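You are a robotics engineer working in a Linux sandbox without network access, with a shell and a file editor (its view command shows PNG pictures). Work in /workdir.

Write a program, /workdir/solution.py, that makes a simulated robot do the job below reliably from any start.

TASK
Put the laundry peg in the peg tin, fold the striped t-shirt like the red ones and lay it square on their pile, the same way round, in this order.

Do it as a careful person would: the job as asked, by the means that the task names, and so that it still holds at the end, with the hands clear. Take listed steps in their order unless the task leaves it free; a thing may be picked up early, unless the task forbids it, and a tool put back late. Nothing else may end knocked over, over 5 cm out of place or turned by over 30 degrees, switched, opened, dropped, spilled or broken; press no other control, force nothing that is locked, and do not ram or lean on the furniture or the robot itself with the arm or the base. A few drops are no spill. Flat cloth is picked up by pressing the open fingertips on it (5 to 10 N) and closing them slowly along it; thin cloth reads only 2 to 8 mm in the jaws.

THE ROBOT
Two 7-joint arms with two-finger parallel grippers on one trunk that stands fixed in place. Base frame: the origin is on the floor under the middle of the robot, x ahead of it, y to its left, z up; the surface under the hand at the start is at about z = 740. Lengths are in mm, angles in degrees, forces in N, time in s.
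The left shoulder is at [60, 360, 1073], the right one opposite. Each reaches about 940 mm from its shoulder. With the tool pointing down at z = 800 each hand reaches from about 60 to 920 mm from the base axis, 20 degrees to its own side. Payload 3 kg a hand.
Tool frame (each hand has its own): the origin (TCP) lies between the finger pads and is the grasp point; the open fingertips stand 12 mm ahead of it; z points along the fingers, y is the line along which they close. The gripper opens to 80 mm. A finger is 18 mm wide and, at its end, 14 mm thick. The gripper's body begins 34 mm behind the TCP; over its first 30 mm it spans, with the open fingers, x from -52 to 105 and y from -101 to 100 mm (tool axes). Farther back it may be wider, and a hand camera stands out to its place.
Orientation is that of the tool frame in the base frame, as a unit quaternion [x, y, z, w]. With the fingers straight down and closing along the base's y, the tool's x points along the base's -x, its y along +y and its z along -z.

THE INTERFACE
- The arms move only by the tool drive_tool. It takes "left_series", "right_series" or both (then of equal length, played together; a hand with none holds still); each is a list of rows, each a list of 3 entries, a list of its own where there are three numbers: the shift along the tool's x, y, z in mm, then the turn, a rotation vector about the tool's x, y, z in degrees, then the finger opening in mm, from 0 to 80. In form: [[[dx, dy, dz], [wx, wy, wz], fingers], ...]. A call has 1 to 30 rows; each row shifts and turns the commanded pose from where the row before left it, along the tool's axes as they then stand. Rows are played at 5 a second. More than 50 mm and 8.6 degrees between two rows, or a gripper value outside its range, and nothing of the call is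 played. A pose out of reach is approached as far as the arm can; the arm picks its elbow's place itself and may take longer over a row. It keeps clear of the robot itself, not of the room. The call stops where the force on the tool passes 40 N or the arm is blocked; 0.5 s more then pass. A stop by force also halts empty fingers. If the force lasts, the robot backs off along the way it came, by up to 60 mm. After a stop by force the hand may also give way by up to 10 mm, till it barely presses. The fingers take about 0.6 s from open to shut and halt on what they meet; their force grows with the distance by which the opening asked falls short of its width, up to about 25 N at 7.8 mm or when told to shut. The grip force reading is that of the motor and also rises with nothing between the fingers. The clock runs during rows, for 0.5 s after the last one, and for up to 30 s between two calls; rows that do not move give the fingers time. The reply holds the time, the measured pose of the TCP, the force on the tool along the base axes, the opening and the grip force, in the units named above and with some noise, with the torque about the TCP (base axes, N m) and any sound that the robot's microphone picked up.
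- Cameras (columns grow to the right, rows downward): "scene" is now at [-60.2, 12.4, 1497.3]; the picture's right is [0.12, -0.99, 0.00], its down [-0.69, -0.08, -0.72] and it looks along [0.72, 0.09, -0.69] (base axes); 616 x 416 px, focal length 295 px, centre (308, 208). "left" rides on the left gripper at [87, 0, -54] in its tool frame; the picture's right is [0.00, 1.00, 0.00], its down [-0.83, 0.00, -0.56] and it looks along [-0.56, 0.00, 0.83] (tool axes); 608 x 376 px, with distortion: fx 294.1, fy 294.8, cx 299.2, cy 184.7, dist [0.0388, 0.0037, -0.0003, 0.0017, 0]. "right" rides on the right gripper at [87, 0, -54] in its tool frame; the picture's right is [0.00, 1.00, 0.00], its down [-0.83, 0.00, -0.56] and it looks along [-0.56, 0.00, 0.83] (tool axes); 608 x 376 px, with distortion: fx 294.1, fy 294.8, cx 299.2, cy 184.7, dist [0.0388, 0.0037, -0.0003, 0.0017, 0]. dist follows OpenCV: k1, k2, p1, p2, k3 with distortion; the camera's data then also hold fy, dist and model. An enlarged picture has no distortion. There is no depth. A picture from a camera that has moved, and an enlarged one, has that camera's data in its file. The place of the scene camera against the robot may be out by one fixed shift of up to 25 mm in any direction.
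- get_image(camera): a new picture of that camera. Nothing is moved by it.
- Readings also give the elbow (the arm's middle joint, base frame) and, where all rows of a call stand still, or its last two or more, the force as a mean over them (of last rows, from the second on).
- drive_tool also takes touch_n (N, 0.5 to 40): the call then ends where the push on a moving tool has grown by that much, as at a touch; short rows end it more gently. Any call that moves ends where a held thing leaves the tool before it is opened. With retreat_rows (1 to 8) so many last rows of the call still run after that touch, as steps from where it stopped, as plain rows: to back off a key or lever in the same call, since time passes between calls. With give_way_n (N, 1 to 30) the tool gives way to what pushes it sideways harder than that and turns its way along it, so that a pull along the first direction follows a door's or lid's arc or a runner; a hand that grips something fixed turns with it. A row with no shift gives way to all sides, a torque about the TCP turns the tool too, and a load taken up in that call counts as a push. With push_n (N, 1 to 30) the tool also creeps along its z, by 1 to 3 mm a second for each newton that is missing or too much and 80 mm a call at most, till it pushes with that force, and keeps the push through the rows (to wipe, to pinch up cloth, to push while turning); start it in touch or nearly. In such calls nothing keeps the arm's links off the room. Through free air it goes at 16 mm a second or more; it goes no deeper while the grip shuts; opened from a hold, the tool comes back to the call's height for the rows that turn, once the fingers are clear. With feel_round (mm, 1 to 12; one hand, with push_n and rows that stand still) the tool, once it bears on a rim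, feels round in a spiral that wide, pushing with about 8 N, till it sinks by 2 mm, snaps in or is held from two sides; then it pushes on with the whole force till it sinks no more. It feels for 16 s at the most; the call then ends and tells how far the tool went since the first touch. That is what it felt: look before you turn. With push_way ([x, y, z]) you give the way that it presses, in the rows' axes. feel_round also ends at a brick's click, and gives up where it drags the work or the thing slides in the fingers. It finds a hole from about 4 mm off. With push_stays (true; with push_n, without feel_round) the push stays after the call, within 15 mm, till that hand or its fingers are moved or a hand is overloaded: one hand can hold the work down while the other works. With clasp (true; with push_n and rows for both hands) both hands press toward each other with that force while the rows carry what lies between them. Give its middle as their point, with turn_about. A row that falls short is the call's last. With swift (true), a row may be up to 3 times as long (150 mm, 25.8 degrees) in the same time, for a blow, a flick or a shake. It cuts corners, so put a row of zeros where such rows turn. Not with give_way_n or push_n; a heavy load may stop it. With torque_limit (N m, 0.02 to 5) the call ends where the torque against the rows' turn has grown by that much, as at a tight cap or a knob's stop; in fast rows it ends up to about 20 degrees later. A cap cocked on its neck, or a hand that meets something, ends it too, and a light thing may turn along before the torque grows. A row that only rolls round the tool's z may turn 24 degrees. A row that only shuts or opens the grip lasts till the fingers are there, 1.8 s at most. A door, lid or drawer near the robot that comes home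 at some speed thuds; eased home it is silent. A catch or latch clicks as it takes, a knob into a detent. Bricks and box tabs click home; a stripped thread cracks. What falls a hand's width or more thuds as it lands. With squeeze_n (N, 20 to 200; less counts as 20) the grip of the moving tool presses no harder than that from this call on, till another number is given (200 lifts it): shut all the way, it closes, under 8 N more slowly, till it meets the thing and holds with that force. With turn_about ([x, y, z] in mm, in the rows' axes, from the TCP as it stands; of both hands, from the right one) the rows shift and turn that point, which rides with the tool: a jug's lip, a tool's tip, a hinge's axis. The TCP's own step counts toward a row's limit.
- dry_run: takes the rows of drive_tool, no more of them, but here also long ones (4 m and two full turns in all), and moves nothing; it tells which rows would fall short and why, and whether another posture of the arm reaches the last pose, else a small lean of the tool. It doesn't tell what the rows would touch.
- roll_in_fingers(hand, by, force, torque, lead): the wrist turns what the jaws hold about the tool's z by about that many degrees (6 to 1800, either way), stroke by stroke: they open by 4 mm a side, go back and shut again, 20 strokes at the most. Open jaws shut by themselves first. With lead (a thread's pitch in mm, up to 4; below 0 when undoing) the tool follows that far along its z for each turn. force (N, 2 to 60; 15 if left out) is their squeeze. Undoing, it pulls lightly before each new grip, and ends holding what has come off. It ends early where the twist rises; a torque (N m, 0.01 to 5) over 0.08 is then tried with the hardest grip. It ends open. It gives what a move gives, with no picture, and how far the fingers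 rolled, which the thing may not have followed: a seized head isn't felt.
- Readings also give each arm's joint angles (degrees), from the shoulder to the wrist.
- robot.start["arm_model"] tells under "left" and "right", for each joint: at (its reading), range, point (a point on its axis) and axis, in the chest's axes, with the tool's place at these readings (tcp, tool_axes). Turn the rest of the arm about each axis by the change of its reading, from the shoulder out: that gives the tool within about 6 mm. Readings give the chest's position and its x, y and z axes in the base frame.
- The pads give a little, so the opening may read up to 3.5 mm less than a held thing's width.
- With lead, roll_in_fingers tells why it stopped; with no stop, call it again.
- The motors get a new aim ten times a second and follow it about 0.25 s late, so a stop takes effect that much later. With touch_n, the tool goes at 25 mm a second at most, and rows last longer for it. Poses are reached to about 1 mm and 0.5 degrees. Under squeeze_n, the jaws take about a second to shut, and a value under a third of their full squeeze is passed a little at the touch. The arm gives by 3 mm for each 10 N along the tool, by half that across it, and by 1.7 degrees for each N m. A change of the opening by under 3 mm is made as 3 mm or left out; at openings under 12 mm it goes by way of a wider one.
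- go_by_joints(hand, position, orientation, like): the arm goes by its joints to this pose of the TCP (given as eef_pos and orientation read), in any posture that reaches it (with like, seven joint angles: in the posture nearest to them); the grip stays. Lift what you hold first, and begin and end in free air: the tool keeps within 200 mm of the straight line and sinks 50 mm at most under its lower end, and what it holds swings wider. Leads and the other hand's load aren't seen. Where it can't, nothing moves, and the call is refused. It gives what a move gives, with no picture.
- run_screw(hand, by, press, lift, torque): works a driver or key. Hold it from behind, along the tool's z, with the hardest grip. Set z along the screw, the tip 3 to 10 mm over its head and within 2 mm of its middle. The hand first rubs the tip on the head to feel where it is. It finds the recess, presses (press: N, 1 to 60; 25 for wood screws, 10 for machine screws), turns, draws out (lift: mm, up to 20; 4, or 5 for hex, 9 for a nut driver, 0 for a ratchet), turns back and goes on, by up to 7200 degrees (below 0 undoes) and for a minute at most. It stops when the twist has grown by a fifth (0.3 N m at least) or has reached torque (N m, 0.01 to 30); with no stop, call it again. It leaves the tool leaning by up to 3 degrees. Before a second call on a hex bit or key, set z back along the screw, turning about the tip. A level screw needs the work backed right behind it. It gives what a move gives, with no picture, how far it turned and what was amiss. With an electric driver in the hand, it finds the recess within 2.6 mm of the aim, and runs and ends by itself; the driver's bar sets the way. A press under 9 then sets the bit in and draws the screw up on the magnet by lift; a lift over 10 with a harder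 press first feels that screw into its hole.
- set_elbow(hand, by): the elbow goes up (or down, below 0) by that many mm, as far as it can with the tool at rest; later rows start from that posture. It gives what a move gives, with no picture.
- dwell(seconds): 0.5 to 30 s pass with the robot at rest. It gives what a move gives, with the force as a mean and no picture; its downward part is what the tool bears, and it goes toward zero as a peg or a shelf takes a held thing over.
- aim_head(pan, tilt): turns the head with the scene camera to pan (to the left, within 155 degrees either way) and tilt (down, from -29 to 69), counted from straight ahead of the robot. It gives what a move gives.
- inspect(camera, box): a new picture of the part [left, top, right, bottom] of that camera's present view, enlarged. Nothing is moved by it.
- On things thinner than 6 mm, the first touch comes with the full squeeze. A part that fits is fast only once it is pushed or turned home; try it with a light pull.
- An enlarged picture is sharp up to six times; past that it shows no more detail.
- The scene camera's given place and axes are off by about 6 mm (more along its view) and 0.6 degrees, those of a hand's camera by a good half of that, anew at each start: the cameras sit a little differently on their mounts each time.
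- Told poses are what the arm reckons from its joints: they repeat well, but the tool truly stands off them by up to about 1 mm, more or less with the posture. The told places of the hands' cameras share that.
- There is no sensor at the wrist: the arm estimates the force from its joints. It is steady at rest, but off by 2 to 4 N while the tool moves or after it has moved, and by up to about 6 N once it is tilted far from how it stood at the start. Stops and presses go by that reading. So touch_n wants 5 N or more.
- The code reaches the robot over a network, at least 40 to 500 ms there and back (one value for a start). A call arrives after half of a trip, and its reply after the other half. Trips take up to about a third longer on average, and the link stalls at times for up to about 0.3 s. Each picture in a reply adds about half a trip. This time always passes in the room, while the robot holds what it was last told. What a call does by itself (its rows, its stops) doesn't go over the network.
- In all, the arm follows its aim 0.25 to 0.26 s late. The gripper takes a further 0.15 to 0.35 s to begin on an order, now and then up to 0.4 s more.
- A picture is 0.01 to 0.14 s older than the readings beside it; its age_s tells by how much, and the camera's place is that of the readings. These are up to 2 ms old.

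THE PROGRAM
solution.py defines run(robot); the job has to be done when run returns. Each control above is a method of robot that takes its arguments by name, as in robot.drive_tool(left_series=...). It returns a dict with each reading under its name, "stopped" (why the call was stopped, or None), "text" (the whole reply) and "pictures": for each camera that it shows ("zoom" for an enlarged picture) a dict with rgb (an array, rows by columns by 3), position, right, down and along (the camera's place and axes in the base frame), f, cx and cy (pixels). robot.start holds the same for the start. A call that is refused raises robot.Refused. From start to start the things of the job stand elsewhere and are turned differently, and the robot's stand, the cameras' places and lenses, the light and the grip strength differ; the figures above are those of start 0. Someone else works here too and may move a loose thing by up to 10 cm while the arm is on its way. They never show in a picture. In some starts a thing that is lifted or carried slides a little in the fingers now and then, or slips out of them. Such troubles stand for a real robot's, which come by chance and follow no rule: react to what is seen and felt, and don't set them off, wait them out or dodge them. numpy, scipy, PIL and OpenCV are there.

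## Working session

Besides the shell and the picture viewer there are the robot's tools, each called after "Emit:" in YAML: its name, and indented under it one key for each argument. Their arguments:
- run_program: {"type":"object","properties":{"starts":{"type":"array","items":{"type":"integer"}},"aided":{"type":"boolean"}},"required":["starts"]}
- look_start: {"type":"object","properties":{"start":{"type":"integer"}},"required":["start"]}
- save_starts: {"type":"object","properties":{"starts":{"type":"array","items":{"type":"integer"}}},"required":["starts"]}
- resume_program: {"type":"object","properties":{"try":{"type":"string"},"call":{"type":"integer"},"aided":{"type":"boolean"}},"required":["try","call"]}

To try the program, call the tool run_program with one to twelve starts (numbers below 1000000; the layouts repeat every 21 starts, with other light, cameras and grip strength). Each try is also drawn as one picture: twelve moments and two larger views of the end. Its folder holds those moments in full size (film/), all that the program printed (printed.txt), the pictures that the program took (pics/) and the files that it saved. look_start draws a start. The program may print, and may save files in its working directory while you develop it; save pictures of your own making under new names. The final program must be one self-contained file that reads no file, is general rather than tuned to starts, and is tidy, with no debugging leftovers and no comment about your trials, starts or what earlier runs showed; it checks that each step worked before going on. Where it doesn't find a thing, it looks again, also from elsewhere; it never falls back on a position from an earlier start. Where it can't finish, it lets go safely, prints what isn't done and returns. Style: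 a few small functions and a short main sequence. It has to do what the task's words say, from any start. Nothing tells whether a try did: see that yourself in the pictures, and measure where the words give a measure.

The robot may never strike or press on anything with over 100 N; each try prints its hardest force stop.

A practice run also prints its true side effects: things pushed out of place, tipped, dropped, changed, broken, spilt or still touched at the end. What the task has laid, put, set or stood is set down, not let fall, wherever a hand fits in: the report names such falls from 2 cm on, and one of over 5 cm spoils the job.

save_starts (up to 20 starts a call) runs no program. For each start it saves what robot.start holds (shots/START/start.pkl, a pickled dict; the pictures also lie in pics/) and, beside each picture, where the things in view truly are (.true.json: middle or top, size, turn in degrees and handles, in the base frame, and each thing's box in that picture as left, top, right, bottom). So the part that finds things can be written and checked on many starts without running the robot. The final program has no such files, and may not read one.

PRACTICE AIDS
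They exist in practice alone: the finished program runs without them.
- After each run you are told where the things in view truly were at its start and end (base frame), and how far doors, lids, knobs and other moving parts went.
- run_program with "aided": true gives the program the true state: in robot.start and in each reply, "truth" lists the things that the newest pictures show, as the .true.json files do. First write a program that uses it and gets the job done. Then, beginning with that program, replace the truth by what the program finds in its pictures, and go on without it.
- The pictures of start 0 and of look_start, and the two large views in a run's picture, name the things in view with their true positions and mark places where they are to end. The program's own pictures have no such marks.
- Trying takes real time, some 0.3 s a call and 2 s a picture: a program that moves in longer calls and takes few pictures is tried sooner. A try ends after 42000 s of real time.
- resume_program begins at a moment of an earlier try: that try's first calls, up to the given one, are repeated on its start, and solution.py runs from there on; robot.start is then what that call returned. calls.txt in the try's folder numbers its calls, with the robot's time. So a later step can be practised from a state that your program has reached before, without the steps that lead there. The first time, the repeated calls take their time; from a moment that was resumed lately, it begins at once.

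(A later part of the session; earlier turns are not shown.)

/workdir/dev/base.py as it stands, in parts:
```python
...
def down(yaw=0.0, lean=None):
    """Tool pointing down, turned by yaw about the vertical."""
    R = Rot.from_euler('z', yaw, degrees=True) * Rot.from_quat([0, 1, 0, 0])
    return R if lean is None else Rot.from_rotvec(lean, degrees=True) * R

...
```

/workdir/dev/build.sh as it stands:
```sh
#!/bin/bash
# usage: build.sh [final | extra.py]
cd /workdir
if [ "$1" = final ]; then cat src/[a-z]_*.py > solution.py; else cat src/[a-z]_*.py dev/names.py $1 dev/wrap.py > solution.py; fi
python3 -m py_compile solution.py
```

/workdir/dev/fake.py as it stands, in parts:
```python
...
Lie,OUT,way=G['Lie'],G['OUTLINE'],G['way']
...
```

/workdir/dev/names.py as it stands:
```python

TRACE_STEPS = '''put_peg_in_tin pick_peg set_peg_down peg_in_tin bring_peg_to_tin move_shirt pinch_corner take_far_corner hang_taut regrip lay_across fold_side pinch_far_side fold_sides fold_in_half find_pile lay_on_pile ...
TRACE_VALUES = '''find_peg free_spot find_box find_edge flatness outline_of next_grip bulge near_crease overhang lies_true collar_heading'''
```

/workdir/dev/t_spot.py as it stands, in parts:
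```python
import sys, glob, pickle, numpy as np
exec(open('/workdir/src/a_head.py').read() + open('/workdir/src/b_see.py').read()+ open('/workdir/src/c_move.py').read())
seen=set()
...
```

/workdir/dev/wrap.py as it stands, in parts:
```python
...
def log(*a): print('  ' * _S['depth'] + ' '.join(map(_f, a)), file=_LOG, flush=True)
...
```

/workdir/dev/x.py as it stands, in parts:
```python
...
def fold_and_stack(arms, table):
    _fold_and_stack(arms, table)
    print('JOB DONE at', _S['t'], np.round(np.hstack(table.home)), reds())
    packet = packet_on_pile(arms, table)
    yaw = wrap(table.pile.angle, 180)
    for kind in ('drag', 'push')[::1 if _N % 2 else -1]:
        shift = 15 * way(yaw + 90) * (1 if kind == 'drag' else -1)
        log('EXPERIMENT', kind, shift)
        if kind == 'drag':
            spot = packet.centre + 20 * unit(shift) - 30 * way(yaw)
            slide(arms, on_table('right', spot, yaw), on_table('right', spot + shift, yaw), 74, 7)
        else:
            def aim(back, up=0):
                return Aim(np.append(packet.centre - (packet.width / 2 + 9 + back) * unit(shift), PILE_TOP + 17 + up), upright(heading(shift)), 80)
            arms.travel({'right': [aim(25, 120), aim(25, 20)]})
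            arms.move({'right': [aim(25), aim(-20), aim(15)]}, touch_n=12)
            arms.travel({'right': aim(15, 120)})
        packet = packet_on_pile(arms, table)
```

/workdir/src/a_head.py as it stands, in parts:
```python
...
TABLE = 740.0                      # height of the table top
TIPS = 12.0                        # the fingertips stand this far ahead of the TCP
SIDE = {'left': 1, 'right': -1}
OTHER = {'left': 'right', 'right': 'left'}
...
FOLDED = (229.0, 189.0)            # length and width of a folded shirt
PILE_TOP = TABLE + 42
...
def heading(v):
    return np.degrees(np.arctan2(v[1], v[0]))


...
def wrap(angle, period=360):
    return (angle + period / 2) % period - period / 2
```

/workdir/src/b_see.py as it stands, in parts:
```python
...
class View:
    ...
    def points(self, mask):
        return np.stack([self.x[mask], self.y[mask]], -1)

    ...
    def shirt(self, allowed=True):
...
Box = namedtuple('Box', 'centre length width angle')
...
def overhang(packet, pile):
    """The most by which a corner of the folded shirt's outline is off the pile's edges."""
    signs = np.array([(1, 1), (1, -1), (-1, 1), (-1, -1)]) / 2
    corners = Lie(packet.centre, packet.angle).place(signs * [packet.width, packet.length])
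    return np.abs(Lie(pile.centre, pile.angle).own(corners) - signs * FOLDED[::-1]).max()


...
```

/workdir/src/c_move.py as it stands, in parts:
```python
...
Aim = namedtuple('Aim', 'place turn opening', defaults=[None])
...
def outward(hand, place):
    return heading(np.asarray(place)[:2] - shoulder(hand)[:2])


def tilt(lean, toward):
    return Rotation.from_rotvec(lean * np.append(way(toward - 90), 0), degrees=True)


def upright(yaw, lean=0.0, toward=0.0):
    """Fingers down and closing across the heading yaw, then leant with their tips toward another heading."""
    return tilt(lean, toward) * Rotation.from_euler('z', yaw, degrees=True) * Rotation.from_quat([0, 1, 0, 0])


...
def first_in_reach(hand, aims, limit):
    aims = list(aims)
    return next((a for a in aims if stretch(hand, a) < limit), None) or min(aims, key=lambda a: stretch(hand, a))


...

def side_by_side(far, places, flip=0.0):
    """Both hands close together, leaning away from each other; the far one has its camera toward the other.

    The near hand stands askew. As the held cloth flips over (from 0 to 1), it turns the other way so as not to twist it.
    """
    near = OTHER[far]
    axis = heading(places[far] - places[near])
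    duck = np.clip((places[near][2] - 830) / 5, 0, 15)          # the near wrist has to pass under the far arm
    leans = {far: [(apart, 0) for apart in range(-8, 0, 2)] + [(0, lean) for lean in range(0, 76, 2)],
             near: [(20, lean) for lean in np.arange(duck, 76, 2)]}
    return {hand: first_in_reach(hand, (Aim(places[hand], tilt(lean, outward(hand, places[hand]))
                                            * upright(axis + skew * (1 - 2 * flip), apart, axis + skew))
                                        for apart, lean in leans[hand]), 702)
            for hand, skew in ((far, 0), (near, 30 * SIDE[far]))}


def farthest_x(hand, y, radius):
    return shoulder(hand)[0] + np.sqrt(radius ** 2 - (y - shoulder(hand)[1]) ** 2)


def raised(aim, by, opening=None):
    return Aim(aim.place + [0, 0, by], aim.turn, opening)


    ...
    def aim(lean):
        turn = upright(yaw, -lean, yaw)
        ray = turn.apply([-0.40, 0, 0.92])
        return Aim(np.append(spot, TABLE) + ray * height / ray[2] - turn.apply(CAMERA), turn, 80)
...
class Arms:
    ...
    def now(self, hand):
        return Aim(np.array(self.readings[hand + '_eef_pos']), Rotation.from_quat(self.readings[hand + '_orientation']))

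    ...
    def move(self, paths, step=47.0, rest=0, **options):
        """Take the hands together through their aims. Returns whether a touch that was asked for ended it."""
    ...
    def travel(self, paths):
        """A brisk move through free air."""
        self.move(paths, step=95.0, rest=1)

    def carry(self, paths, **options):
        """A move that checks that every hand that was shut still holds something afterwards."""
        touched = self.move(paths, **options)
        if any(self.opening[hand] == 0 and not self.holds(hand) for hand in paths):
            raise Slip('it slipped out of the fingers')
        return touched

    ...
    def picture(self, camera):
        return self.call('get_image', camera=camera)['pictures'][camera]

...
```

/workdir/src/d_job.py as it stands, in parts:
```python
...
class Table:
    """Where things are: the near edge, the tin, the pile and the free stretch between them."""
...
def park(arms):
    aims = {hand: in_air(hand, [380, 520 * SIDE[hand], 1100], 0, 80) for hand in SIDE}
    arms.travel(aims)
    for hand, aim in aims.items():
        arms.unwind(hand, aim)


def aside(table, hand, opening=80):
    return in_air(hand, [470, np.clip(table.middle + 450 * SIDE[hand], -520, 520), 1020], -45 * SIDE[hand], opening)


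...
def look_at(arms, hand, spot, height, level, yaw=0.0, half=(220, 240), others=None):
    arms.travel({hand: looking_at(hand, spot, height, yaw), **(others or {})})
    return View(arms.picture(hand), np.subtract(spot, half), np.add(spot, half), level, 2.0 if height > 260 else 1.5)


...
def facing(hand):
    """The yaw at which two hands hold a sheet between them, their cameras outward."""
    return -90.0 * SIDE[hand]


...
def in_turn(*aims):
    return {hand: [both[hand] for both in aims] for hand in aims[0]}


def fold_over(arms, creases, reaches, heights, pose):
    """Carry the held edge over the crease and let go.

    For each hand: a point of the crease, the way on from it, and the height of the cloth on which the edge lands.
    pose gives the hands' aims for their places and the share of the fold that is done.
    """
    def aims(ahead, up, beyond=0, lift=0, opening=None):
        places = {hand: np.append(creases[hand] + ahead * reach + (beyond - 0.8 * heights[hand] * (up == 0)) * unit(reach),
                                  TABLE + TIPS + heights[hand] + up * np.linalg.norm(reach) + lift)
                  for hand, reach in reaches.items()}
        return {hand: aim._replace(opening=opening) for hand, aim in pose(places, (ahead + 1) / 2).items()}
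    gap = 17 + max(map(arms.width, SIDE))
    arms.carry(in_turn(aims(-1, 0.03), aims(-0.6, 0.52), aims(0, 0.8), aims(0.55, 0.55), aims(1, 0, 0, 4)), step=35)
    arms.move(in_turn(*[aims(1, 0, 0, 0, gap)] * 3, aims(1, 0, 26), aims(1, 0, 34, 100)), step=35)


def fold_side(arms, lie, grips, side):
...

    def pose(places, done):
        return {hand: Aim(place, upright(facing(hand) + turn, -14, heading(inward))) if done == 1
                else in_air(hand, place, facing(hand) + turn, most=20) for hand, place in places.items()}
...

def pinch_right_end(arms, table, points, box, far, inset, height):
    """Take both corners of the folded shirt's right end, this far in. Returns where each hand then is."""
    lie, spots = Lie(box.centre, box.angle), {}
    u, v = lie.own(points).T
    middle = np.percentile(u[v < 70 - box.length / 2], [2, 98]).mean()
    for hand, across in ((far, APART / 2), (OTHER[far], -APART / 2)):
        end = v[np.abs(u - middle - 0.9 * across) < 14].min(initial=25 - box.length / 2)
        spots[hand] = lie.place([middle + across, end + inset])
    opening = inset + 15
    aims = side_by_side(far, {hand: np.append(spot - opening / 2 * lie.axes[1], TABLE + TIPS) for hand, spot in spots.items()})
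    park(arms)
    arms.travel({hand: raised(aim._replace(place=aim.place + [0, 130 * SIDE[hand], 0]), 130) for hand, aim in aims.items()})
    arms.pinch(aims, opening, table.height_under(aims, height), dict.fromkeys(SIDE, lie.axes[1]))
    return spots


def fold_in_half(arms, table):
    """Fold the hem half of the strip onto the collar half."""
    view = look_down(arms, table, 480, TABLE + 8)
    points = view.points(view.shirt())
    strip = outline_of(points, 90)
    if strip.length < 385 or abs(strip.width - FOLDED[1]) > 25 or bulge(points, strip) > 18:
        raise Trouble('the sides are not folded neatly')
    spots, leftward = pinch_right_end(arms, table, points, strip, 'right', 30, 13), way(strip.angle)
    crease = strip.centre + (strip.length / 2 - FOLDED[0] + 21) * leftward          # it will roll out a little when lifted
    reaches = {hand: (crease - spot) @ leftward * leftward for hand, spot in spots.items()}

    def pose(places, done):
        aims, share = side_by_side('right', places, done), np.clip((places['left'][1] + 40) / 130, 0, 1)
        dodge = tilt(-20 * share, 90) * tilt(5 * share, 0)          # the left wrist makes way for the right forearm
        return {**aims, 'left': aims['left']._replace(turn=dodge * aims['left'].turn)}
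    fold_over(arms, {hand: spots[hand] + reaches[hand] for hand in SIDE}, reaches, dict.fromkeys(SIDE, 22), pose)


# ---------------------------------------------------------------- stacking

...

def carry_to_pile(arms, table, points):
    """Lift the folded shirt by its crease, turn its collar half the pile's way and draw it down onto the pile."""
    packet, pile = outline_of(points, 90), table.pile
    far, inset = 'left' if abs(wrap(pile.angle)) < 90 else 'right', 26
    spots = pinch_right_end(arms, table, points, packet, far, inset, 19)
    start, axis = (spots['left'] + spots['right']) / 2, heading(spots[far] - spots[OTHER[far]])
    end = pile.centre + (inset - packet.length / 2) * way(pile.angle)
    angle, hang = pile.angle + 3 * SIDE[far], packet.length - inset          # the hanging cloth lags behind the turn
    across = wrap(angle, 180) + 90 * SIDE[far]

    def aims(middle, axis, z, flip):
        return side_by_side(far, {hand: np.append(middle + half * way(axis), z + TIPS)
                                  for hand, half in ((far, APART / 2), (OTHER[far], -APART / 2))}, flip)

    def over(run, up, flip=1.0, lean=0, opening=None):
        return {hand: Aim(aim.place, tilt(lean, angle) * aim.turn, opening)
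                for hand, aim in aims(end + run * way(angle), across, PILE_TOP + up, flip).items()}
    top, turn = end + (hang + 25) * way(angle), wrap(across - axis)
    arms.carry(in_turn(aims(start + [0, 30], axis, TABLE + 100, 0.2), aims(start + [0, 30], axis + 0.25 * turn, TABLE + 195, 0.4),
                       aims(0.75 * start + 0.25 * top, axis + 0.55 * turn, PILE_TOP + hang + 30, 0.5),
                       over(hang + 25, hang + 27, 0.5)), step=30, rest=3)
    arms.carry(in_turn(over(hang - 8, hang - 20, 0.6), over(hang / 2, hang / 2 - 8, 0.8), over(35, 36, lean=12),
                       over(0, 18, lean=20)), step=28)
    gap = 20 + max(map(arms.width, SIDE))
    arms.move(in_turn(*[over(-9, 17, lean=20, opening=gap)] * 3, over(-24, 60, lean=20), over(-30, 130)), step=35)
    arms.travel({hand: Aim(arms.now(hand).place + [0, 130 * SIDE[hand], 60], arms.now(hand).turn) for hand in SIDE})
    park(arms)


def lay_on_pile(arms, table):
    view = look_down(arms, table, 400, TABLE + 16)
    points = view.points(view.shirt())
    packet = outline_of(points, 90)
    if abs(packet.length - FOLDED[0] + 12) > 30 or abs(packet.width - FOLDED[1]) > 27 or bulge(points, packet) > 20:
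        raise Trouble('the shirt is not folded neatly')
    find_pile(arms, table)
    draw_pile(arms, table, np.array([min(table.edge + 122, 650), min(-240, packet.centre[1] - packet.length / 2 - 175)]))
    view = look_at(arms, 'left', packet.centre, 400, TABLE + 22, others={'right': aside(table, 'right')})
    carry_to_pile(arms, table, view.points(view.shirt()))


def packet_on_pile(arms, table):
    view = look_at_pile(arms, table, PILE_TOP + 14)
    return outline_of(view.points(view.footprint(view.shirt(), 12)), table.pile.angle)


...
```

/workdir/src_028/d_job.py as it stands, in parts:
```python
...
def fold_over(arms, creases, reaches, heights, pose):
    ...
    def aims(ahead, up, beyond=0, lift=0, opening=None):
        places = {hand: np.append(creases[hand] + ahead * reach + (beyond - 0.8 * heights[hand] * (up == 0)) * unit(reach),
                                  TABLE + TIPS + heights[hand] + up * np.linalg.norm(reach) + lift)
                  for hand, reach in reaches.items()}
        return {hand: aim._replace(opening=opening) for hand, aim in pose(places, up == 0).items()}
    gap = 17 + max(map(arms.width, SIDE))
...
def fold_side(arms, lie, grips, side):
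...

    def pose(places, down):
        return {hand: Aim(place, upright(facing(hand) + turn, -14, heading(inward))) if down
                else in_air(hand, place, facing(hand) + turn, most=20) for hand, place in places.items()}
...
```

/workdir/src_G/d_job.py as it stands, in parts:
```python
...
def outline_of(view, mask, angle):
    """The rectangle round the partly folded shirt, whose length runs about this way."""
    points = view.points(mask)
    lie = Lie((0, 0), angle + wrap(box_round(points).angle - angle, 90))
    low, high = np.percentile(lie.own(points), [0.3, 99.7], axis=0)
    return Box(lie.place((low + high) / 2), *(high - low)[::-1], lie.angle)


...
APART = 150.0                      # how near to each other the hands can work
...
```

```bash
cd /workdir; cat runs/030_start*/log.txt | cut -c1-330
```

```text
#1 t1.9 r5 swift L[379,520,1100] F[1,1,2] w79.9 g0 q[-11,-37,-14,148,-9,68,-19] R[380,-520,1100] F[-1,3,2] w79.9 g0 q[-7,-37,-18,148,-11,68,-16] 
#2 t5.2 r12 swift L[701,31,891] F[1,1,1] w41.0 g0 q[16,43,14,83,-12,55,-146] R[549,-231,891] F[1,0,1] w41.0 g0 q[15,8,-4,147,-31,7,42] 
VARIANT 624 -130 180 {} 15 21 left : row 14, 15 (row 14: the arm is stretched; short by 9.0 mm and 4.0 degrees)
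VARIANT 624 -130 180 {} 0 21 left : row 14, 15 (row 14: the arm is stretched; short by 9.0 mm and 4.0 degrees)
VARIANT 624 -130 180 {'apart': 26} 8 21 left : row 14, 15 (row 14: the arm is stretched; short by 8.0 mm and 3.0 degrees)
VARIANT 624 -130 180 {'skew': 12} 12 21 left : row 14, 15 (row 14: the arm is stretched; short by 8.0 mm and 3.0 degrees)
VARIANT 624 -130 180 {'apart': 14, 'far_apart': 6} 15 21 left : row 4 (row 4: the arm would meet the other arm; short by 51.0 mm and 0.0 degrees) | right : row 3, 4 (row 3: the arm would meet the other arm; short by 12.0 mm and 0.0 degrees)
#3 t9.5 r30 swift L[380,521,1098] F[1,0,0] w79.9 g0 q[-18,-36,-8,148,-5,68,-22] R[380,-520,1101] F[-2,3,-1] w79.9 g0 q[-5,-38,-19,148,-12,69,-16] 
#4 t11.9 r35 swift L[696,28,891] F[0,2,1] w41.0 g0 q[14,43,18,84,-14,56,35] R[550,-231,891] F[1,1,1] w41.0 g0 q[11,8,0,146,-32,7,42] 
VARIANT 624 -130 0 {} 15 21 left : row 14, 15, 16, 17, 18, 19, 20, 21 (row 14: joint 7 at its end ; short by 29.0 mm and 12.0 degrees)
VARIANT 624 -130 0 {} 0 21 left : row 12, 13, 14, 15, 16, 17, 18, 19, 20, 21 (row 12: the arm would meet the other arm; short by 11.0 mm and 5.0 degrees) | right : row 12 (row 12: the arm would meet the other arm; short by 19.0 mm and 5.0 degrees)
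VARIANT 624 -130 0 {'apart': 26} 8 21 left : row 14, 15, 16, 17, 18, 19, 20, 21 (row 14: joint 7 at its end ; short by 29.0 mm and 12.0 degrees)
VARIANT 624 -130 0 {'skew': 12} 12 21 left : row 14, 15, 16, 17, 18, 19, 20, 21 (row 14: joint 7 at its end ; short by 29.0 mm and 12.0 degrees)
VARIANT 624 -130 0 {'apart': 14, 'far_apart': 6} 15 21 left : row 4, 13, 14, 15, 16, 17, 18, 19, 20, 21 (row 4: the arm is stretched; short by 21.0 mm and 0.0 degrees)
#1 t1.8 r5 swift L[379,519,1100] F[-1,0,-1] w80.0 g0 q[-7,-37,-17,148,-11,69,-17] R[380,-520,1100] F[0,0,2] w80.0 g0 q[-11,-37,-14,148,-9,68,-19] 
#2 t5.2 r15 swift L[727,81,892] F[0,1,1] w41.0 g0 q[17,42,7,83,-6,55,-154] R[577,-180,892] F[0,0,1] w41.0 g0 q[8,13,8,138,-36,12,50] 
VARIANT 652 -80 180 {} 15 21 every row is in reach
VARIANT 652 -80 180 {} 0 21 every row is in reach
VARIANT 652 -80 180 {'apart': 26} 8 21 every row is in reach
VARIANT 652 -80 180 {'skew': 12} 12 21 every row is in reach
VARIANT 652 -80 180 {'apart': 14, 'far_apart': 6} 15 21 left : row 4 (row 4: the arm would meet the other arm; short by 62.0 mm and 0.0 degrees) | right : row 3 (row 3: the arm would meet the other arm; short by 14.0 mm and 1.0 degrees)
#3 t9.9 r35 swift L[560,292,992] F[0,-2,-1] w80.0 g0 q[-67,99,110,126,-85,111,-209] R[470,-366,1006] F[0,0,1] w80.0 g0 q[-3,-23,3,156,2,38,-3] 
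#4 t10.8 r37 swift L[558,292,992] F[1,-3,0] w80.0 g0 q[-68,99,110,126,-85,111,-209] R[460,-381,1015] F[-1,-2,1] w80.0 g0 q[-4,-25,1,156,2,42,-4] 
#5 t11.7 r40 swift L[557,292,993] F[1,-3,-1] w80.0 g0 q[-68,99,110,126,-85,112,-209] R[452,-396,1025] F[0,0,1] w80.0 g0 q[-6,-28,0,156,1,45,-6] 
#6 t12.7 r43 swift L[555,292,994] F[0,-2,-1] w80.0 g0 q[-68,98,110,126,-85,112,-209] R[443,-412,1034] F[0,-1,1] w80.0 g0 q[-6,-29,-1,155,0,48,-8] 
#7 t13.6 r45 swift L[553,292,994] F[1,-2,-1] w80.0 g0 q[-68,99,110,127,-85,112,-209] R[433,-427,1043] F[0,0,0] w80.0 g0 q[-8,-31,-3,155,-1,51,-10] 
#8 t14.5 r47 swift L[552,293,995] F[1,-2,-1] w80.0 g0 q[-68,98,110,127,-85,112,-208] R[425,-443,1053] F[0,-2,1] w80.0 g0 q[-9,-32,-4,154,-2,54,-11] 
#9 t15.4 r49 swift L[551,293,996] F[0,-1,0] w80.0 g0 q[-68,98,110,127,-84,112,-209] R[417,-455,1061] F[-1,-1,1] w80.0 g0 q[-10,-34,-6,153,-2,56,-13] 
SHORT left 302 93 [380.0, 520.0, 1100.0]  row 1 (row 1: joint 2, 7 at its end (1 is at the shoulder); short by 50.0 mm and 15.0 degrees)
SHORT right 84 4 [380.0, -520.0, 1100.0]  row 1 (row 1: joint 2, 7 at its end (1 is at the shoulder); short by 50.0 mm and 15.0 degrees)
#10 t21.7 r63 hand position orientation like 
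#11 t24.2 r69 swift L[726,81,889] F[-1,-1,-1] w41.0 g0 q[5,45,23,82,-20,57,33] R[577,-180,891] F[0,1,1] w41.0 g0 q[5,13,11,138,-39,13,52] 
VARIANT 652 -80 0 {} 15 21 left : row 14, 15, 16, 17, 18, 19, 20, 21 (row 14: joint 7 at its end ; short by 15.0 mm and 6.0 degrees)
VARIANT 652 -80 0 {} 0 21 left : row 14, 15, 16, 17, 18, 19, 20, 21 (row 14: joint 7 at its end ; short by 15.0 mm and 6.0 degrees)
VARIANT 652 -80 0 {'apart': 26} 8 21 left : row 14, 15, 16, 17, 18, 19, 20, 21 (row 14: joint 7 at its end ; short by 15.0 mm and 6.0 degrees)
VARIANT 652 -80 0 {'skew': 12} 12 21 left : row 14, 15, 16, 17, 18, 19, 20, 21 (row 14: joint 7 at its end ; short by 15.0 mm and 6.0 degrees)
VARIANT 652 -80 0 {'apart': 14, 'far_apart': 6} 15 21 left : row 4, 14, 15 (row 4: the arm would meet the other arm; short by 61.0 mm and 0.0 degrees) | right : row 3, 4 (row 3: the arm would meet the other arm; short by 12.0 mm and 0.0 degrees)
#1 t1.9 r5 swift L[380,520,1100] F[0,-2,1] w80.0 g0 q[-8,-37,-17,148,-11,68,-17] R[379,-520,1100] F[0,1,0] w80.0 g0 q[-10,-37,-15,148,-9,68,-18] 
#2 t5.1 r13 swift L[698,115,891] F[-2,0,0] w41.0 g0 q[17,35,4,95,-3,50,-157] R[549,-144,892] F[0,0,-1] w41.0 g0 q[12,11,9,140,-40,13,58] 
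VARIANT 624 -44 180 {} 15 22 every row is in reach
VARIANT 624 -44 180 {} 0 22 every row is in reach
VARIANT 624 -44 180 {'apart': 26} 8 22 every row is in reach
VARIANT 624 -44 180 {'skew': 12} 12 22 every row is in reach
VARIANT 624 -44 180 {'apart': 14, 'far_apart': 6} 15 22 every row is in reach
#3 t9.9 r31 swift L[544,308,993] F[-3,0,1] w80.0 g0 q[-71,98,110,129,-84,111,-209] R[457,-350,1006] F[0,1,0] w80.0 g0 q[3,-26,-1,158,-2,38,2] 
#4 t10.6 r33 swift L[543,308,993] F[-3,0,1] w80.0 g0 q[-71,98,110,129,-84,111,-209] R[449,-366,1016] F[2,1,1] w80.0 g0 q[2,-28,-3,158,-2,42,0] 
#5 t11.4 r36 swift L[542,308,994] F[-3,-1,0] w80.0 g0 q[-71,98,110,129,-84,112,-209] R[441,-384,1024] F[1,1,-1] w80.0 g0 q[1,-30,-4,158,-3,45,-1] 
#6 t12.2 r39 swift L[540,309,995] F[-3,-1,0] w80.0 g0 q[-72,98,110,130,-84,112,-208] R[435,-400,1034] F[1,0,0] w80.0 g0 q[0,-31,-6,157,-3,48,-4] 
#7 t13.0 r41 swift L[539,308,995] F[-3,0,0] w80.0 g0 q[-72,98,110,130,-84,112,-209] R[426,-418,1044] F[2,1,0] w80.0 g0 q[-2,-33,-7,156,-4,52,-6] 
#8 t13.7 r43 swift L[538,308,996] F[-2,0,0] w80.0 g0 q[-72,98,111,130,-84,112,-209] R[419,-435,1053] F[2,1,-2] w80.0 g0 q[-3,-34,-9,155,-5,54,-8] 
#9 t14.5 r45 swift L[535,309,997] F[-2,0,0] w80.0 g0 q[-72,98,111,130,-83,112,-209] R[412,-448,1060] F[1,1,0] w80.0 g0 q[-4,-35,-10,154,-6,57,-9] 
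SHORT left 282 93 [380.0, 520.0, 1100.0]  row 1 (row 1: joint 2, 7 at its end (1 is at the shoulder); short by 46.0 mm and 15.0 degrees)
SHORT right 88 4 [380.0, -520.0, 1100.0]  row 1 (row 1: joint 2, 7 at its end (1 is at the shoulder); short by 46.0 mm and 15.0 degrees)
#10 t20.4 r56 hand position orientation like 
#11 t22.5 r63 swift L[696,115,890] F[-2,-1,-1] w41.0 g0 q[1,38,24,95,-18,52,32] R[547,-144,892] F[0,0,0] w41.0 g0 q[13,11,8,140,-39,13,57] 
VARIANT 624 -44 0 {} 15 22 left : row 15, 16, 17, 20 (row 15: joint 7 at its end ; short by 8.0 mm and 3.0 degrees)
VARIANT 624 -44 0 {} 0 22 left : row 15, 16, 17, 20 (row 15: the arm would meet the other arm; short by 30.0 mm and 10.0 degrees) | right : row 15 (row 15: the arm would meet the other arm; short by 49.0 mm and 11.0 degrees)
VARIANT 624 -44 0 {'apart': 26} 8 22 left : row 15, 16, 17, 20 (row 15: joint 7 at its end ; short by 8.0 mm and 3.0 degrees)
VARIANT 624 -44 0 {'skew': 12} 12 22 left : row 15, 16, 17, 20 (row 15: joint 7 at its end ; short by 8.0 mm and 3.0 degrees)
VARIANT 624 -44 0 {'apart': 14, 'far_apart': 6} 15 22 every row is in reach
#1 t1.6 r4 swift L[380,520,1100] F[1,2,-1] w80.0 g0 q[-11,-37,-14,148,-8,68,-19] R[380,-520,1100] F[0,-1,-1] w80.0 g0 q[-7,-37,-17,148,-11,68,-17] 
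#2 t4.9 r12 swift L[726,141,890] F[0,4,-1] w41.0 g0 q[10,39,10,89,-8,53,-157] R[577,-121,891] F[1,0,-1] w41.0 g0 q[14,16,8,133,-38,16,58] 
VARIANT 652 -20 180 {} 15 22 every row is in reach
VARIANT 652 -20 180 {} 0 22 every row is in reach
VARIANT 652 -20 180 {'apart': 26} 8 22 every row is in reach
VARIANT 652 -20 180 {'skew': 12} 12 22 every row is in reach
VARIANT 652 -20 180 {'apart': 14, 'far_apart': 6} 15 22 every row is in reach
#3 t9.8 r29 swift L[564,317,988] F[0,3,-2] w80.0 g0 q[-70,99,110,126,-86,111,-209] R[470,-338,1005] F[1,-1,0] w80.0 g0 q[3,-23,0,156,-1,38,4] 
#4 t10.7 r31 swift L[563,316,988] F[0,5,-2] w80.0 g0 q[-70,99,110,126,-86,111,-209] R[461,-357,1014] F[2,0,-1] w80.0 g0 q[2,-26,-2,156,-1,41,1] 
#5 t11.5 r34 swift L[562,316,989] F[0,4,-1] w80.0 g0 q[-70,99,110,126,-86,111,-209] R[453,-375,1024] F[2,1,-1] w80.0 g0 q[1,-28,-4,156,-2,45,-1] 
#6 t12.3 r37 swift L[560,316,990] F[-1,4,-1] w80.0 g0 q[-70,98,110,126,-85,111,-208] R[443,-393,1033] F[1,-1,0] w80.0 g0 q[0,-30,-5,156,-3,47,-3] 
#7 t13.2 r40 swift L[558,317,990] F[1,3,-1] w80.0 g0 q[-71,98,110,126,-85,111,-209] R[435,-411,1043] F[1,0,0] w80.0 g0 q[-1,-32,-7,155,-4,51,-5] 
#8 t14.1 r43 swift L[557,316,991] F[0,3,-2] w80.0 g0 q[-71,98,110,127,-85,111,-209] R[424,-429,1052] F[1,0,0] w80.0 g0 q[-3,-33,-8,155,-5,54,-7] 
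#9 t14.9 r46 swift L[555,316,992] F[-2,2,-2] w80.0 g0 q[-71,98,110,127,-85,112,-209] R[418,-444,1061] F[1,0,-1] w80.0 g0 q[-4,-34,-9,154,-6,57,-9] 
SHORT left 290 96 [380.0, 520.0, 1100.0]  row 1 (row 1: joint 2, 7 at its end (1 is at the shoulder); short by 47.0 mm and 16.0 degrees)
SHORT right 93 4 [380.0, -520.0, 1100.0]  row 1 (row 1: joint 2, 7 at its end (1 is at the shoulder); short by 47.0 mm and 16.0 degrees)
#10 t20.4 r61 hand position orientation like 
#11 t22.6 r67 swift L[728,140,890] F[0,2,-1] w41.0 g0 q[1,41,21,89,-17,54,28] R[578,-121,893] F[2,0,-1] w41.0 g0 q[13,16,10,133,-38,16,58] 
VARIANT 652 -20 0 {} 15 22 left : row 15, 16, 17, 18, 20 (row 15: joint 7 at its end ; short by 15.0 mm and 5.0 degrees)
VARIANT 652 -20 0 {} 0 22 left : row 15, 16, 17, 18, 20 (row 15: joint 7 at its end ; short by 15.0 mm and 5.0 degrees)
VARIANT 652 -20 0 {'apart': 26} 8 22 left : row 15, 16, 17, 18, 20 (row 15: joint 7 at its end ; short by 15.0 mm and 5.0 degrees)
VARIANT 652 -20 0 {'skew': 12} 12 22 left : row 15, 16, 17, 18, 20 (row 15: joint 7 at its end ; short by 15.0 mm and 5.0 degrees)
VARIANT 652 -20 0 {'apart': 14, 'far_apart': 6} 15 22 left : row 15 (row 15: joint 7 at its end ; short by 4.0 mm and 1.0 degrees)
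```

```bash
cd /workdir && python3 - <<'E'
import re
p='src/c_move.py'; s=open(p).read()
a=s.index('def side_by_side'); b=s.index('def farthest_x')
s=s[:a]+'''def side_by_side(places):
    """Both hands close together, the right one farther out, leaning so that their wrists keep clear of each other."""
    axis, share = heading(places['right'] - places['left']), np.clip((places['left'][1] + 40) / 130, 0, 1)
    duck = np.clip((places['left'][2] - 830) / 5, 0, 15)          # the left wrist has to pass under the right arm
    leans = [(apart, 0) for apart in range(-20, 0, 2)] + [(0, lean) for lean in range(0, 76, 2)]
    right = (Aim(places['right'], tilt(lean, outward('right', places['right'])) * upright(axis, apart, axis))
             for apart, lean in leans)
    left = tilt(duck, outward('left', places['left'])) * upright(axis - 30, 20, axis - 30)
    return {'right': first_in_reach('right', right, 702),
            'left': Aim(places['left'], tilt(-20 * share, 90) * tilt(5 * share, 0) * left)}


def along_crease(far, places, lean=0.0, opening=None):
    """Both hands square to the crease between them and leaning about it, with their cameras outward."""
    axis = heading(places[far] - places[OTHER[far]])
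    turns = {far: upright(axis + 180), OTHER[far]: upright(axis, 20, axis)}
    return {hand: first_in_reach(hand, (Aim(place, tilt(more, outward(hand, place)) * tilt(lean, axis - 90) * turns[hand], opening)
                                        for more in range(0, 60, 2)), 702)
            for hand, place in places.items()}


'''+s[b:]
open(p,'w').write(s)

p='src/d_job.py'; s=open(p).read()
s=s.replace('''    pose gives the hands' aims for their places and the share of the fold that is done.
''','''    pose gives the hands' aims for their places, in the air or once the edge is down.
''')
s=s.replace("pose(places, (ahead + 1) / 2).items()}","pose(places, up == 0).items()}")
s=s.replace('''    def pose(places, done):
        return {hand: Aim(place, upright(facing(hand) + turn, -14, heading(inward))) if done == 1''','''    def pose(places, down):
        return {hand: Aim(place, upright(facing(hand) + turn, -14, heading(inward))) if down''')
s=s.replace("def pinch_right_end(arms, table, points, box, far, inset, height):","def pinch_right_end(arms, table, points, box, far, pose, inset, height):")
s=s.replace('''    aims = side_by_side(far, {hand: np.append(spot - opening / 2 * lie.axes[1], TABLE + TIPS) for hand, spot in spots.items()})
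    park(arms)
    arms.travel({hand: raised(aim._replace(place=aim.place + [0, 130 * SIDE[hand], 0]), 130) for hand, aim in aims.items()})
''','''    aims = pose({hand: np.append(spot - opening / 2 * lie.axes[1], TABLE + TIPS) for hand, spot in spots.items()})
    park(arms)
    arms.travel({hand: [aside(table, hand), Aim(aim.place + [0, 130 * SIDE[hand], 130], aim.turn)] for hand, aim in aims.items()})
''')
a=s.index("    spots, leftward = pinch_right_end("); b=s.index("# ---------------------------------------------------------------- stacking")
s=s[:a]+'''    spots, leftward = pinch_right_end(arms, table, points, strip, 'right', side_by_side, 30, 13), way(strip.angle)
    crease = strip.centre + (strip.length / 2 - FOLDED[0] + 21) * leftward          # it will roll out a little when lifted
    reaches = {hand: (crease - spot) @ leftward * leftward for hand, spot in spots.items()}
    fold_over(arms, {hand: spots[hand] + reaches[hand] for hand in SIDE}, reaches, dict.fromkeys(SIDE, 22),
              lambda places, _: side_by_side(places))


'''+s[b:]
a=s.index("def carry_to_pile"); b=s.index("def lay_on_pile")
s=s[:a]+'''def carry_to_pile(arms, table, points):
    """Lift the folded shirt by its crease, turn its collar half the pile's way and draw it down onto the pile."""
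    packet, pile = outline_of(points, 90), table.pile
    far, inset = 'left' if abs(wrap(pile.angle)) < 90 else 'right', 26
    spots = pinch_right_end(arms, table, points, packet, far, lambda places: along_crease(far, places), inset, 19)
    start, axis = (spots['left'] + spots['right']) / 2, heading(spots[far] - spots[OTHER[far]])
    end, hang = pile.centre + (inset - packet.length / 2) * way(pile.angle), packet.length - inset
    top, turn = end + (hang + 25) * way(pile.angle), wrap(pile.angle + 90 - axis)

    def aims(middle, turned, z, lean=0, opening=None):
        half = APART / 2 * way(axis + turned * turn)
        places = {far: np.append(middle + half, z + TIPS), OTHER[far]: np.append(middle - half, z + TIPS)}
        return along_crease(far, places, lean, opening)

    def over(run, up, lean, opening=None):
        return aims(end + run * way(pile.angle), 1, PILE_TOP + up, lean, opening)
    arms.carry(in_turn(aims(start + [0, 30], 0, TABLE + 100), aims(start + [0, 30], 0.25, TABLE + 195),
                       aims(0.75 * start + 0.25 * top, 0.55, PILE_TOP + hang + 30, 10), over(hang + 25, hang + 27, 30)),
               step=30, rest=3)
    arms.carry(in_turn(over(hang - 8, hang - 20, 28), over(hang / 2, hang / 2 - 8, 22), over(35, 36, 20), over(0, 18, 20)), step=28)
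    gap = 20 + max(map(arms.width, SIDE))
    arms.move(in_turn(*[over(-9, 17, 20, gap)] * 3, over(-24, 60, 20), over(-30, 130, 0)), step=35)
    arms.travel({hand: Aim(arms.now(hand).place + [0, 130 * SIDE[hand], 60], arms.now(hand).turn) for hand in SIDE})
    park(arms)


'''+s[b:]
open(p,'w').write(s)
E
cat dev/fake.py; grep -n "find_edge\|free_middle\|view v0[12]\|look_down" runs/028_start63/log.txt | head; sed -n 1,12p runs/028_start63/log.txt | cut -c1-200
```

```text
"""Kinematic stand-in with painted pictures: catches plain bugs, checks reach and clearance."""
import pickle,sys,json,os,numpy as np,cv2,inspect
from scipy.spatial.transform import Rotation as Rot
N=int(sys.argv[1])
os.makedirs(f'/tmp/f_start{N}',exist_ok=True); os.chdir(f'/tmp/f_start{N}')
G={'__name__':'s'}; exec(compile(open('/workdir/solution.py').read(),'/workdir/solution.py','exec'),G)
Lie,OUT,way=G['Lie'],G['OUTLINE'],G['way']
def inside(P,poly):
    poly=np.array(poly,float); m=np.zeros(P.shape[:-1],bool)
    for a,b in zip(poly,np.roll(poly,1,0)):
        m^=((a[1]>P[...,1])!=(b[1]>P[...,1]))&(P[...,0]<(b[0]-a[0])*(P[...,1]-a[1])/(b[1]-a[1]+1e-9)+a[0])
    return m
def rect(l,w): return [(-w/2,-l/2),(w/2,-l/2),(w/2,l/2),(-w/2,l/2)]
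class Fake:
    class Refused(Exception): pass
    def __init__(s,n):
        s.start=pickle.load(open(f'/workdir/shots/{n}/start.pkl','rb'))
        T=json.load(open(f'/workdir/shots/{n}/pics/000_scene.true.json'))['things']
        s.st=dict(s.start); s.cams=dict(s.start['pictures']); s.count={}
        g=lambda k,d: np.array(([t['centre'][:2] for t in T if t['name'].startswith(k)] or [d])[0],float)
        s.heap=g('striped',0); s.tin=g('peg tin',(740,150)); s.pile=g('folded',(780,s.tin[1]-730)); s.peg=g('laundry',0); s.edge=s.tin[0]-226
        s.pa=[15,-28,33][n%3]; s.covered=False; s.pegheld=None; s.worst={}; s.front=n not in (0,6,13,19)
    def where(s): return [f.function for f in inspect.stack(0)]
    def drive_tool(s,**kw):
        W=[w for w in s.where() if w in G['TRACE_STEPS'].split()]; w=W[0] if W else '-'
        for h in('left','right'):
            rows=kw.get(h+'_series')
            if not rows: continue
            assert len(rows)<=30; n=len(rows)
            p=np.array(s.st[h+'_eef_pos']);R=Rot.from_quat(s.st[h+'_orientation'])
            if 'touch_n' in kw and w=='hang_taut':
                want=510 if s.count.get('hang_taut',0)==0 else 350; yc=s.yc0; p[1]=yc+G['SIDE'][h]*want/2; rows=[]; g=0
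            elif w=='hang_taut': s.yc0=(s.st['left_eef_pos'][1]+s.st['right_eef_pos'][1])/2 if h=='left' else s.yc0
            for d,r,g in rows:
                k=3 if kw.get('swift') else 1
                assert np.linalg.norm(d)<=50*k and np.linalg.norm(r)<=8.6*k and 0<=g<=80,(d,r,g)
                p=p+R.apply(d);R=R*Rot.from_rotvec(r,degrees=True)
                Q=p+R.apply([[x,y,-34] for x,y in((-30,100),(30,100),(-30,-100),(30,-100),(-52,0),(105,45),(105,-45))]); low=Q[Q[:,0]>s.edge-5,2].min(initial=9999)
                a=s.worst.setdefault(w,[0,9999]); a[0]=max(a[0],G['stretch'](h,G['Aim'](p,R))); a[1]=min(a[1],low)
            if 'push_n' in kw: p[2]=757 if w!='slide' else 788; s.st[h+'_contact_force']=[0,0,kw['push_n']]
            if w=='slide' and 'push_n' in kw: s.pile=p[:2].copy(); s.pa=G['heading'](-R.apply([1,0,0]))
            if w=='carry_to_pile': s.covered=True
            if 'pick_peg' in W and g==0: s.pegheld=h
            if s.pegheld==h: s.peg=p[:2].copy()
            if s.pegheld==h and g>0: s.pegheld=None
            s.st[h+'_eef_pos']=p.round(1).tolist();s.st[h+'_orientation']=R.as_quat().tolist();s.st[h+'_width']=max(g,3);s.st[h+'_grasp_force']=25*(g==0)
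        if w=='hang_taut' and 'touch_n' not in kw: s.yc0=(s.st['left_eef_pos'][1]+s.st['right_eef_pos'][1])/2
        s.st['time_s']=round(s.st['time_s']+n*0.2+0.7,1); s.st['pictures']={}
        return dict(s.st)
    def paint(s,c):
        H,Wd=c['rgb'].shape[:2]; u,v=np.meshgrid((np.arange(Wd)-c['cx'])/c['f'],(np.arange(H)-c['cy'])/c['f'])
        d=u[...,None]*c['right']+v[...,None]*c['down']+np.array(c['along']); o=np.array(c['position'])
        at=lambda z:(o+d*((z-o[2])/np.minimum(d[...,2:],-1e-3)))[...,:2]
        im=np.zeros((H,Wd,3),np.uint8); im[:]=(110,75,60); P=at(740)
        im[(P[...,0]>s.edge)&(P[...,0]<1300)&(P[...,1]<s.tin[1]+290)&(P[...,1]>s.tin[1]-1100)]=(170,148,70)
        im[inside(Lie(s.tin,0).own(at(773)),rect(125,85))]=(30,70,110)
        O=Lie(s.pile,s.pa).own(at(776)); im[inside(O,rect(229,189))]=(150,70,66); im[(np.abs(np.hypot(O[...,0],O[...,1]-110)-55)<5)&(O[...,1]<108)]=(110,50,46)
        if not s.pegheld: im[inside(Lie(s.peg,20).own(at(752)),rect(80,14))]=(200,172,118)
        W=s.where(); w=[x for x in W if x in G['TRACE_STEPS'].split()]; w=w[0] if w else '-'; k=s.count[w]=s.count.get(w,0)+1
        def cloth(Q,poly,heart=False,yoke=325):
            m=inside(Q,poly); im[m]=(170,170,165); im[m&(Q[...,1]%24<9)&(Q[...,1]<yoke)]=(80,84,100)
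            if heart: im[np.hypot(Q[...,0]-50,Q[...,1]-280)<13]=(190,80,75)
        L,R=(np.array(s.st[h+'_eef_pos']) for h in('left','right')); yc=s.tin[1]-330; c_=1 if yc>0 else -1; P=at(745)
        flat=lambda x:Lie((s.edge+x,yc-220*c_),90*c_+3)
        sl='left' if c_>0 else 'right'
        def origami(S,span,ends,heart):
            h=G['Hang'].__new__(G['Hang']); h.span=span
            for side in (1,-1):
                Q=h.own(np.array(ends,float),S.reshape(-1,2),side).reshape(S.shape); Q[S[...,1]<0]=9999; cloth(Q,OUT,heart)
        diag=[(-140,390),(140,20)][::c_]; sideh=[(170,350),(137,18)][::c_]
        if w=='take_far_corner':
            A=L if s.st['left_width']<10 else R; sg=np.sign(A[1]-yc); l=420
            cloth(Lie(A[:2],-90*sg).own(P),[(0,0),(70,l-70),(0,l),(-70,l-70)],yoke=999)
        elif w=='hang_taut':
            X=o+d*((L[0]-o[0])/d[...,:1]); s.Ly=L[1]
            origami(np.stack([L[1]-X[...,1],L[2]-X[...,2]],-1),L[1]-R[1],diag if k==1 else sideh,k>2)
        elif w=='regrip': A=L if s.st['left_width']<10 else R; origami(np.stack([s.Ly-12-P[...,1],A[0]+40-P[...,0]],-1),485,diag,False)
        elif w in('packet_on_pile','find_pile','covers_pile'):
            if s.covered: cloth(Lie(s.pile-320*way(s.pa),s.pa).own(at(796)),[(-92,205),(92,205),(92,435),(-92,435)],True)
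        elif w in('fold_sides','lay_on_pile','fold_in_half') and 'look_at_pile' not in W:
            g=G['LAID']; Q=Lie(g.origin+[4,3],g.angle+2).own(P); Q[Q[...,0]*g.far<-96]=9999
            if w!='fold_sides': Q[np.abs(Q[...,0])>96]=9999
            if w=='lay_on_pile': Q[(Q[...,1]<205) if c_>0 else (Q[...,1]>225)]=9999
            cloth(Q,OUT,yoke=999)
        elif w=='lay_on_pile': cloth(Lie(s.pile-320*way(15),15).own(at(796)),[(-92,205),(92,205),(92,435),(-92,435)],True)
        else: Q=Lie(s.heap,40).own(at(760)); cloth(Q,[110*way(a) for a in range(0,360,40)])
        return dict(c,rgb=cv2.GaussianBlur(im,(0,0),0.7))
    def get_image(s,camera):
        c=dict(s.cams[camera])
        if camera!='scene':
            R=Rot.from_quat(s.st[camera+'_orientation']); c['dist']=[0]*5
            c.update(position=s.st[camera+'_eef_pos']+R.apply([87,0,-54]),right=R.apply([0,1,0]),down=R.apply([-.829,0,-.559]),along=R.apply([-.559,0,.829]))
        s.st['time_s']+=0.3
        return dict(pictures={camera:s.paint(c) if camera!='scene' else c})
    def inspect(s,camera,box):
        c=dict(s.cams[camera]); assert box[2]>box[0] and box[3]>box[1]
        return dict(pictures={'zoom':s.paint(c)})
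    def __getattr__(s,k): return lambda **kw: dict(s.st)
_fs=G['fold_side']
def fs(arms,lie,*a): G['LAID']=lie; return _fs(arms,lie,*a)
G['fold_side']=fs
_pp=G['push_pile']
def pp(*a):
    r=_pp(*a); F.pile,F.pa=r.centre,r.angle; return r
G['push_pile']=pp
F=Fake(N); G['run'](F)
print({k:(round(a),round(b)) for k,(a,b) in F.worst.items() if a>712 or b<760})
5:  view v01_
8:< find_edge 477.50
11:  view v02_
12:< find_edge 520.10
#1 t2.0 r5 swift L[379,520,1100] F[-1,0,-1] w80.1 g0 q[-13,-36,-12,148,-8,68,-20] R[379,-520,1100] F[0,-2,0] w80.1 g0 q[-9,-37,-15,148,-10,68,-18] 
#2 t3.2 r9 pan tilt 
  truth (801.00,102.00,762.00) ((752.00,74.00,743.00),(804.00,108.00,742.00),(839.00,43.00,741.00),(747.00,212.00,742.00)) neck (843.00,141.00,742.00) open 0.22 top 805.00 {c:((812.00,7.00,756.00),(90
  truth (801.00,102.00,762.00) ((752.00,74.00,743.00),(804.00,108.00,742.00),(839.00,43.00,741.00),(747.00,212.00,742.00)) neck (843.00,141.00,742.00) open 0.22 top 805.00 {c:((812.00,7.00,756.00),(90
  view v01_
< find_box ([736.2, 417.5],142.50,90.00,0.00)
< find_box ([756.5, -323.3],236.71,198.75,25.68)
< find_edge 477.50
#5 t5.8 r19 swift L[623,67,1204] F[0,0,-1] w80.1 g0 q[12,22,19,68,-3,98,30] R[470,-384,1019] F[1,-1,0] w80.1 g0 q[10,-20,-13,148,-6,53,-44] 
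  truth (801.00,102.00,762.00) ((752.00,74.00,743.00),(804.00,108.00,742.00),(839.00,43.00,741.00),(747.00,212.00,742.00)) neck (843.00,141.00,742.00) open 0.22 top 805.00 {c:((812.00,7.00,756.00),(90
  view v02_
< find_edge 520.10
```

```bash
cd /workdir && sed -i 's/c_=1 if yc>0 else -1/c_=1/; s/Q\[\.\.\.,0\]\*g\.far<-96/Q[...,0]<-96/; s/Q\[(Q\[\.\.\.,1\]<205) if c_>0 else (Q\[\.\.\.,1\]>225)\]=9999/Q[Q[...,1]<212]=9999/' dev/fake.py && python3 - <<'E'
p='/workdir/dev/x.py'; s=open(p).read()
s=s[:s.index("    packet = packet_on_pile(arms, table)\n    yaw")]+"    packet_on_pile(arms, table)\n"
open(p,'w').write(s)
E
cat > dev/x3.py <<'E'

def dev_run(robot):
    arms = Arms.__new__(Arms)
    arms.robot, arms.readings, arms.opening, arms.newest = robot, dict(robot.start), {h: 80.0 for h in SIDE}, 'left'
    arms.camera = arms.picture('scene')
    table = Table.__new__(Table)
    table.tin, table.edge, table.middle = Box(np.array([740., 400]), 125, 85, 0), 520., -4.
    table.pile = Box(np.array([644.5, -242.5]), 229, 189, 10.08); table.home = Box(np.array([763., -341]), 229, 189, 26)
    view = look_at(arms, 'left', (621, 69), 400, TABLE + 22, others={'right': aside(table, 'right')})
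    carry_to_pile(arms, table, view.points(view.shirt()))
    log(overhang(packet_on_pile(arms, table), table.pile))
E
cat dev/x.py dev/x3.py > /tmp/x13.py; dev/build.sh dev/x.py && for n in 0 1 5 8; do timeout 250 python3 dev/fake.py $n 2>&1 | tail -4 & done; wait; grep -n "SHORT\|Traceback" /tmp/f_start{0,1,5,8}/log.txt | head
```

```text
JOB DONE at 283.0 [ 838. -436.  229.  189.  -28.] []
sim time 286.6
{'pinch_far_side': (702, 760), 'fold_in_half': (702, 758), 'push_pile': (553, 760)}
JOB DONE at 283.6 [ 790. -535.  229.  189.   33.] []
sim time 287.0
{'fold_side': (686, 759), 'pinch_far_side': (700, 756), 'push_pile': (564, 760)}
JOB DONE at 278.3 [ 765. -340.  229.  189.   15.] []
sim time 281.9
{'pinch_far_side': (702, 760), 'fold_in_half': (701, 758), 'push_pile': (553, 760)}
JOB DONE at 284.0 [ 782. -579.  229.  189.   33.] []
sim time 287.4
{'fold_side': (686, 759), 'pinch_far_side': (700, 756), 'pinch_right_end': (718, 779), 'push_pile': (576, 760)}
/tmp/f_start0/log.txt:83:    SHORT left 25 0 [667.1, 280.0, 1215.0] 
/tmp/f_start0/log.txt:84:    SHORT right 25 0 [667.1, -280.0, 1215.0] 
/tmp/f_start0/log.txt:109:    SHORT left 105 0 [667.1, 280.0, 1215.0] 
/tmp/f_start0/log.txt:110:    SHORT right 105 0 [667.1, -280.0, 1215.0] 
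/tmp/f_start0/log.txt:140:    SHORT left 105 0 [667.1, 280.0, 1215.0] 
/tmp/f_start0/log.txt:141:    SHORT right 105 0 [667.1, -280.0, 1215.0] 
/tmp/f_start1/log.txt:90:    SHORT left 25 0 [667.1, 239.0, 1215.0] 
/tmp/f_start1/log.txt:91:    SHORT right 25 0 [667.1, -321.0, 1215.0] 
/tmp/f_start1/log.txt:116:    SHORT left 105 0 [667.1, 239.0, 1215.0] 
/tmp/f_start1/log.txt:117:    SHORT right 105 0 [667.1, -321.0, 1215.0] 
```

```bash
cd /workdir && python3 - <<'E'
p='src/c_move.py'; s=open(p).read()
a=s.index('def side_by_side'); b=s.index('def farthest_x')
s=s[:a]+'''def leaning_out(hand, place, turn, least=0.0, opening=None):
    """The hand at this place and turned like this, then leant outward as far as the reach asks for."""
    return first_in_reach(hand, (Aim(place, tilt(lean, outward(hand, place)) * turn, opening)
                                 for lean in np.arange(least, 76, 2)), 702)


def side_by_side(places):
    """Both hands close together, the right one farther out, leaning so that their wrists keep clear of each other."""
    left, right = places['left'], places['right']
    axis, duck, dodge = heading(right - left), np.clip((left[2] - 830) / 5, 0, 15), np.clip((left[1] + 40) / 130, 0, 1)
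    near = leaning_out('left', left, upright(axis - 30, 20, axis - 30), duck)
    far = [Aim(right, upright(axis, lean, axis)) for lean in range(-20, 0, 2)] + [leaning_out('right', right, upright(axis))]
    return {'right': first_in_reach('right', far, 702),
            'left': near._replace(turn=tilt(-20 * dodge, 90) * tilt(5 * dodge, 0) * near.turn)}


def along_crease(far, places, lean=0.0, opening=None):
    """Both hands square to the crease between them and leaning about it, with their cameras outward."""
    axis = heading(places[far] - places[OTHER[far]])
    turns = {far: upright(axis + 180), OTHER[far]: upright(axis, 20, axis)}
    return {hand: leaning_out(hand, place, tilt(lean, axis - 90) * turns[hand], 0, opening) for hand, place in places.items()}


'''+s[b:]
open(p,'w').write(s)
E
dev/build.sh dev/x.py && for n in 8 5; do timeout 250 python3 dev/fake.py $n 2>&1 | tail -3 & done; wait; dev/build.sh /tmp/x13.py
```

```text
JOB DONE at 284.2 [ 782. -579.  229.  189.   33.] []
sim time 287.6
{'fold_side': (686, 759), 'pinch_far_side': (700, 756), 'push_pile': (576, 760)}
JOB DONE at 283.6 [ 790. -535.  229.  189.   33.] []
sim time 287.0
{'fold_side': (686, 759), 'pinch_far_side': (700, 756), 'push_pile': (564, 760)}
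```

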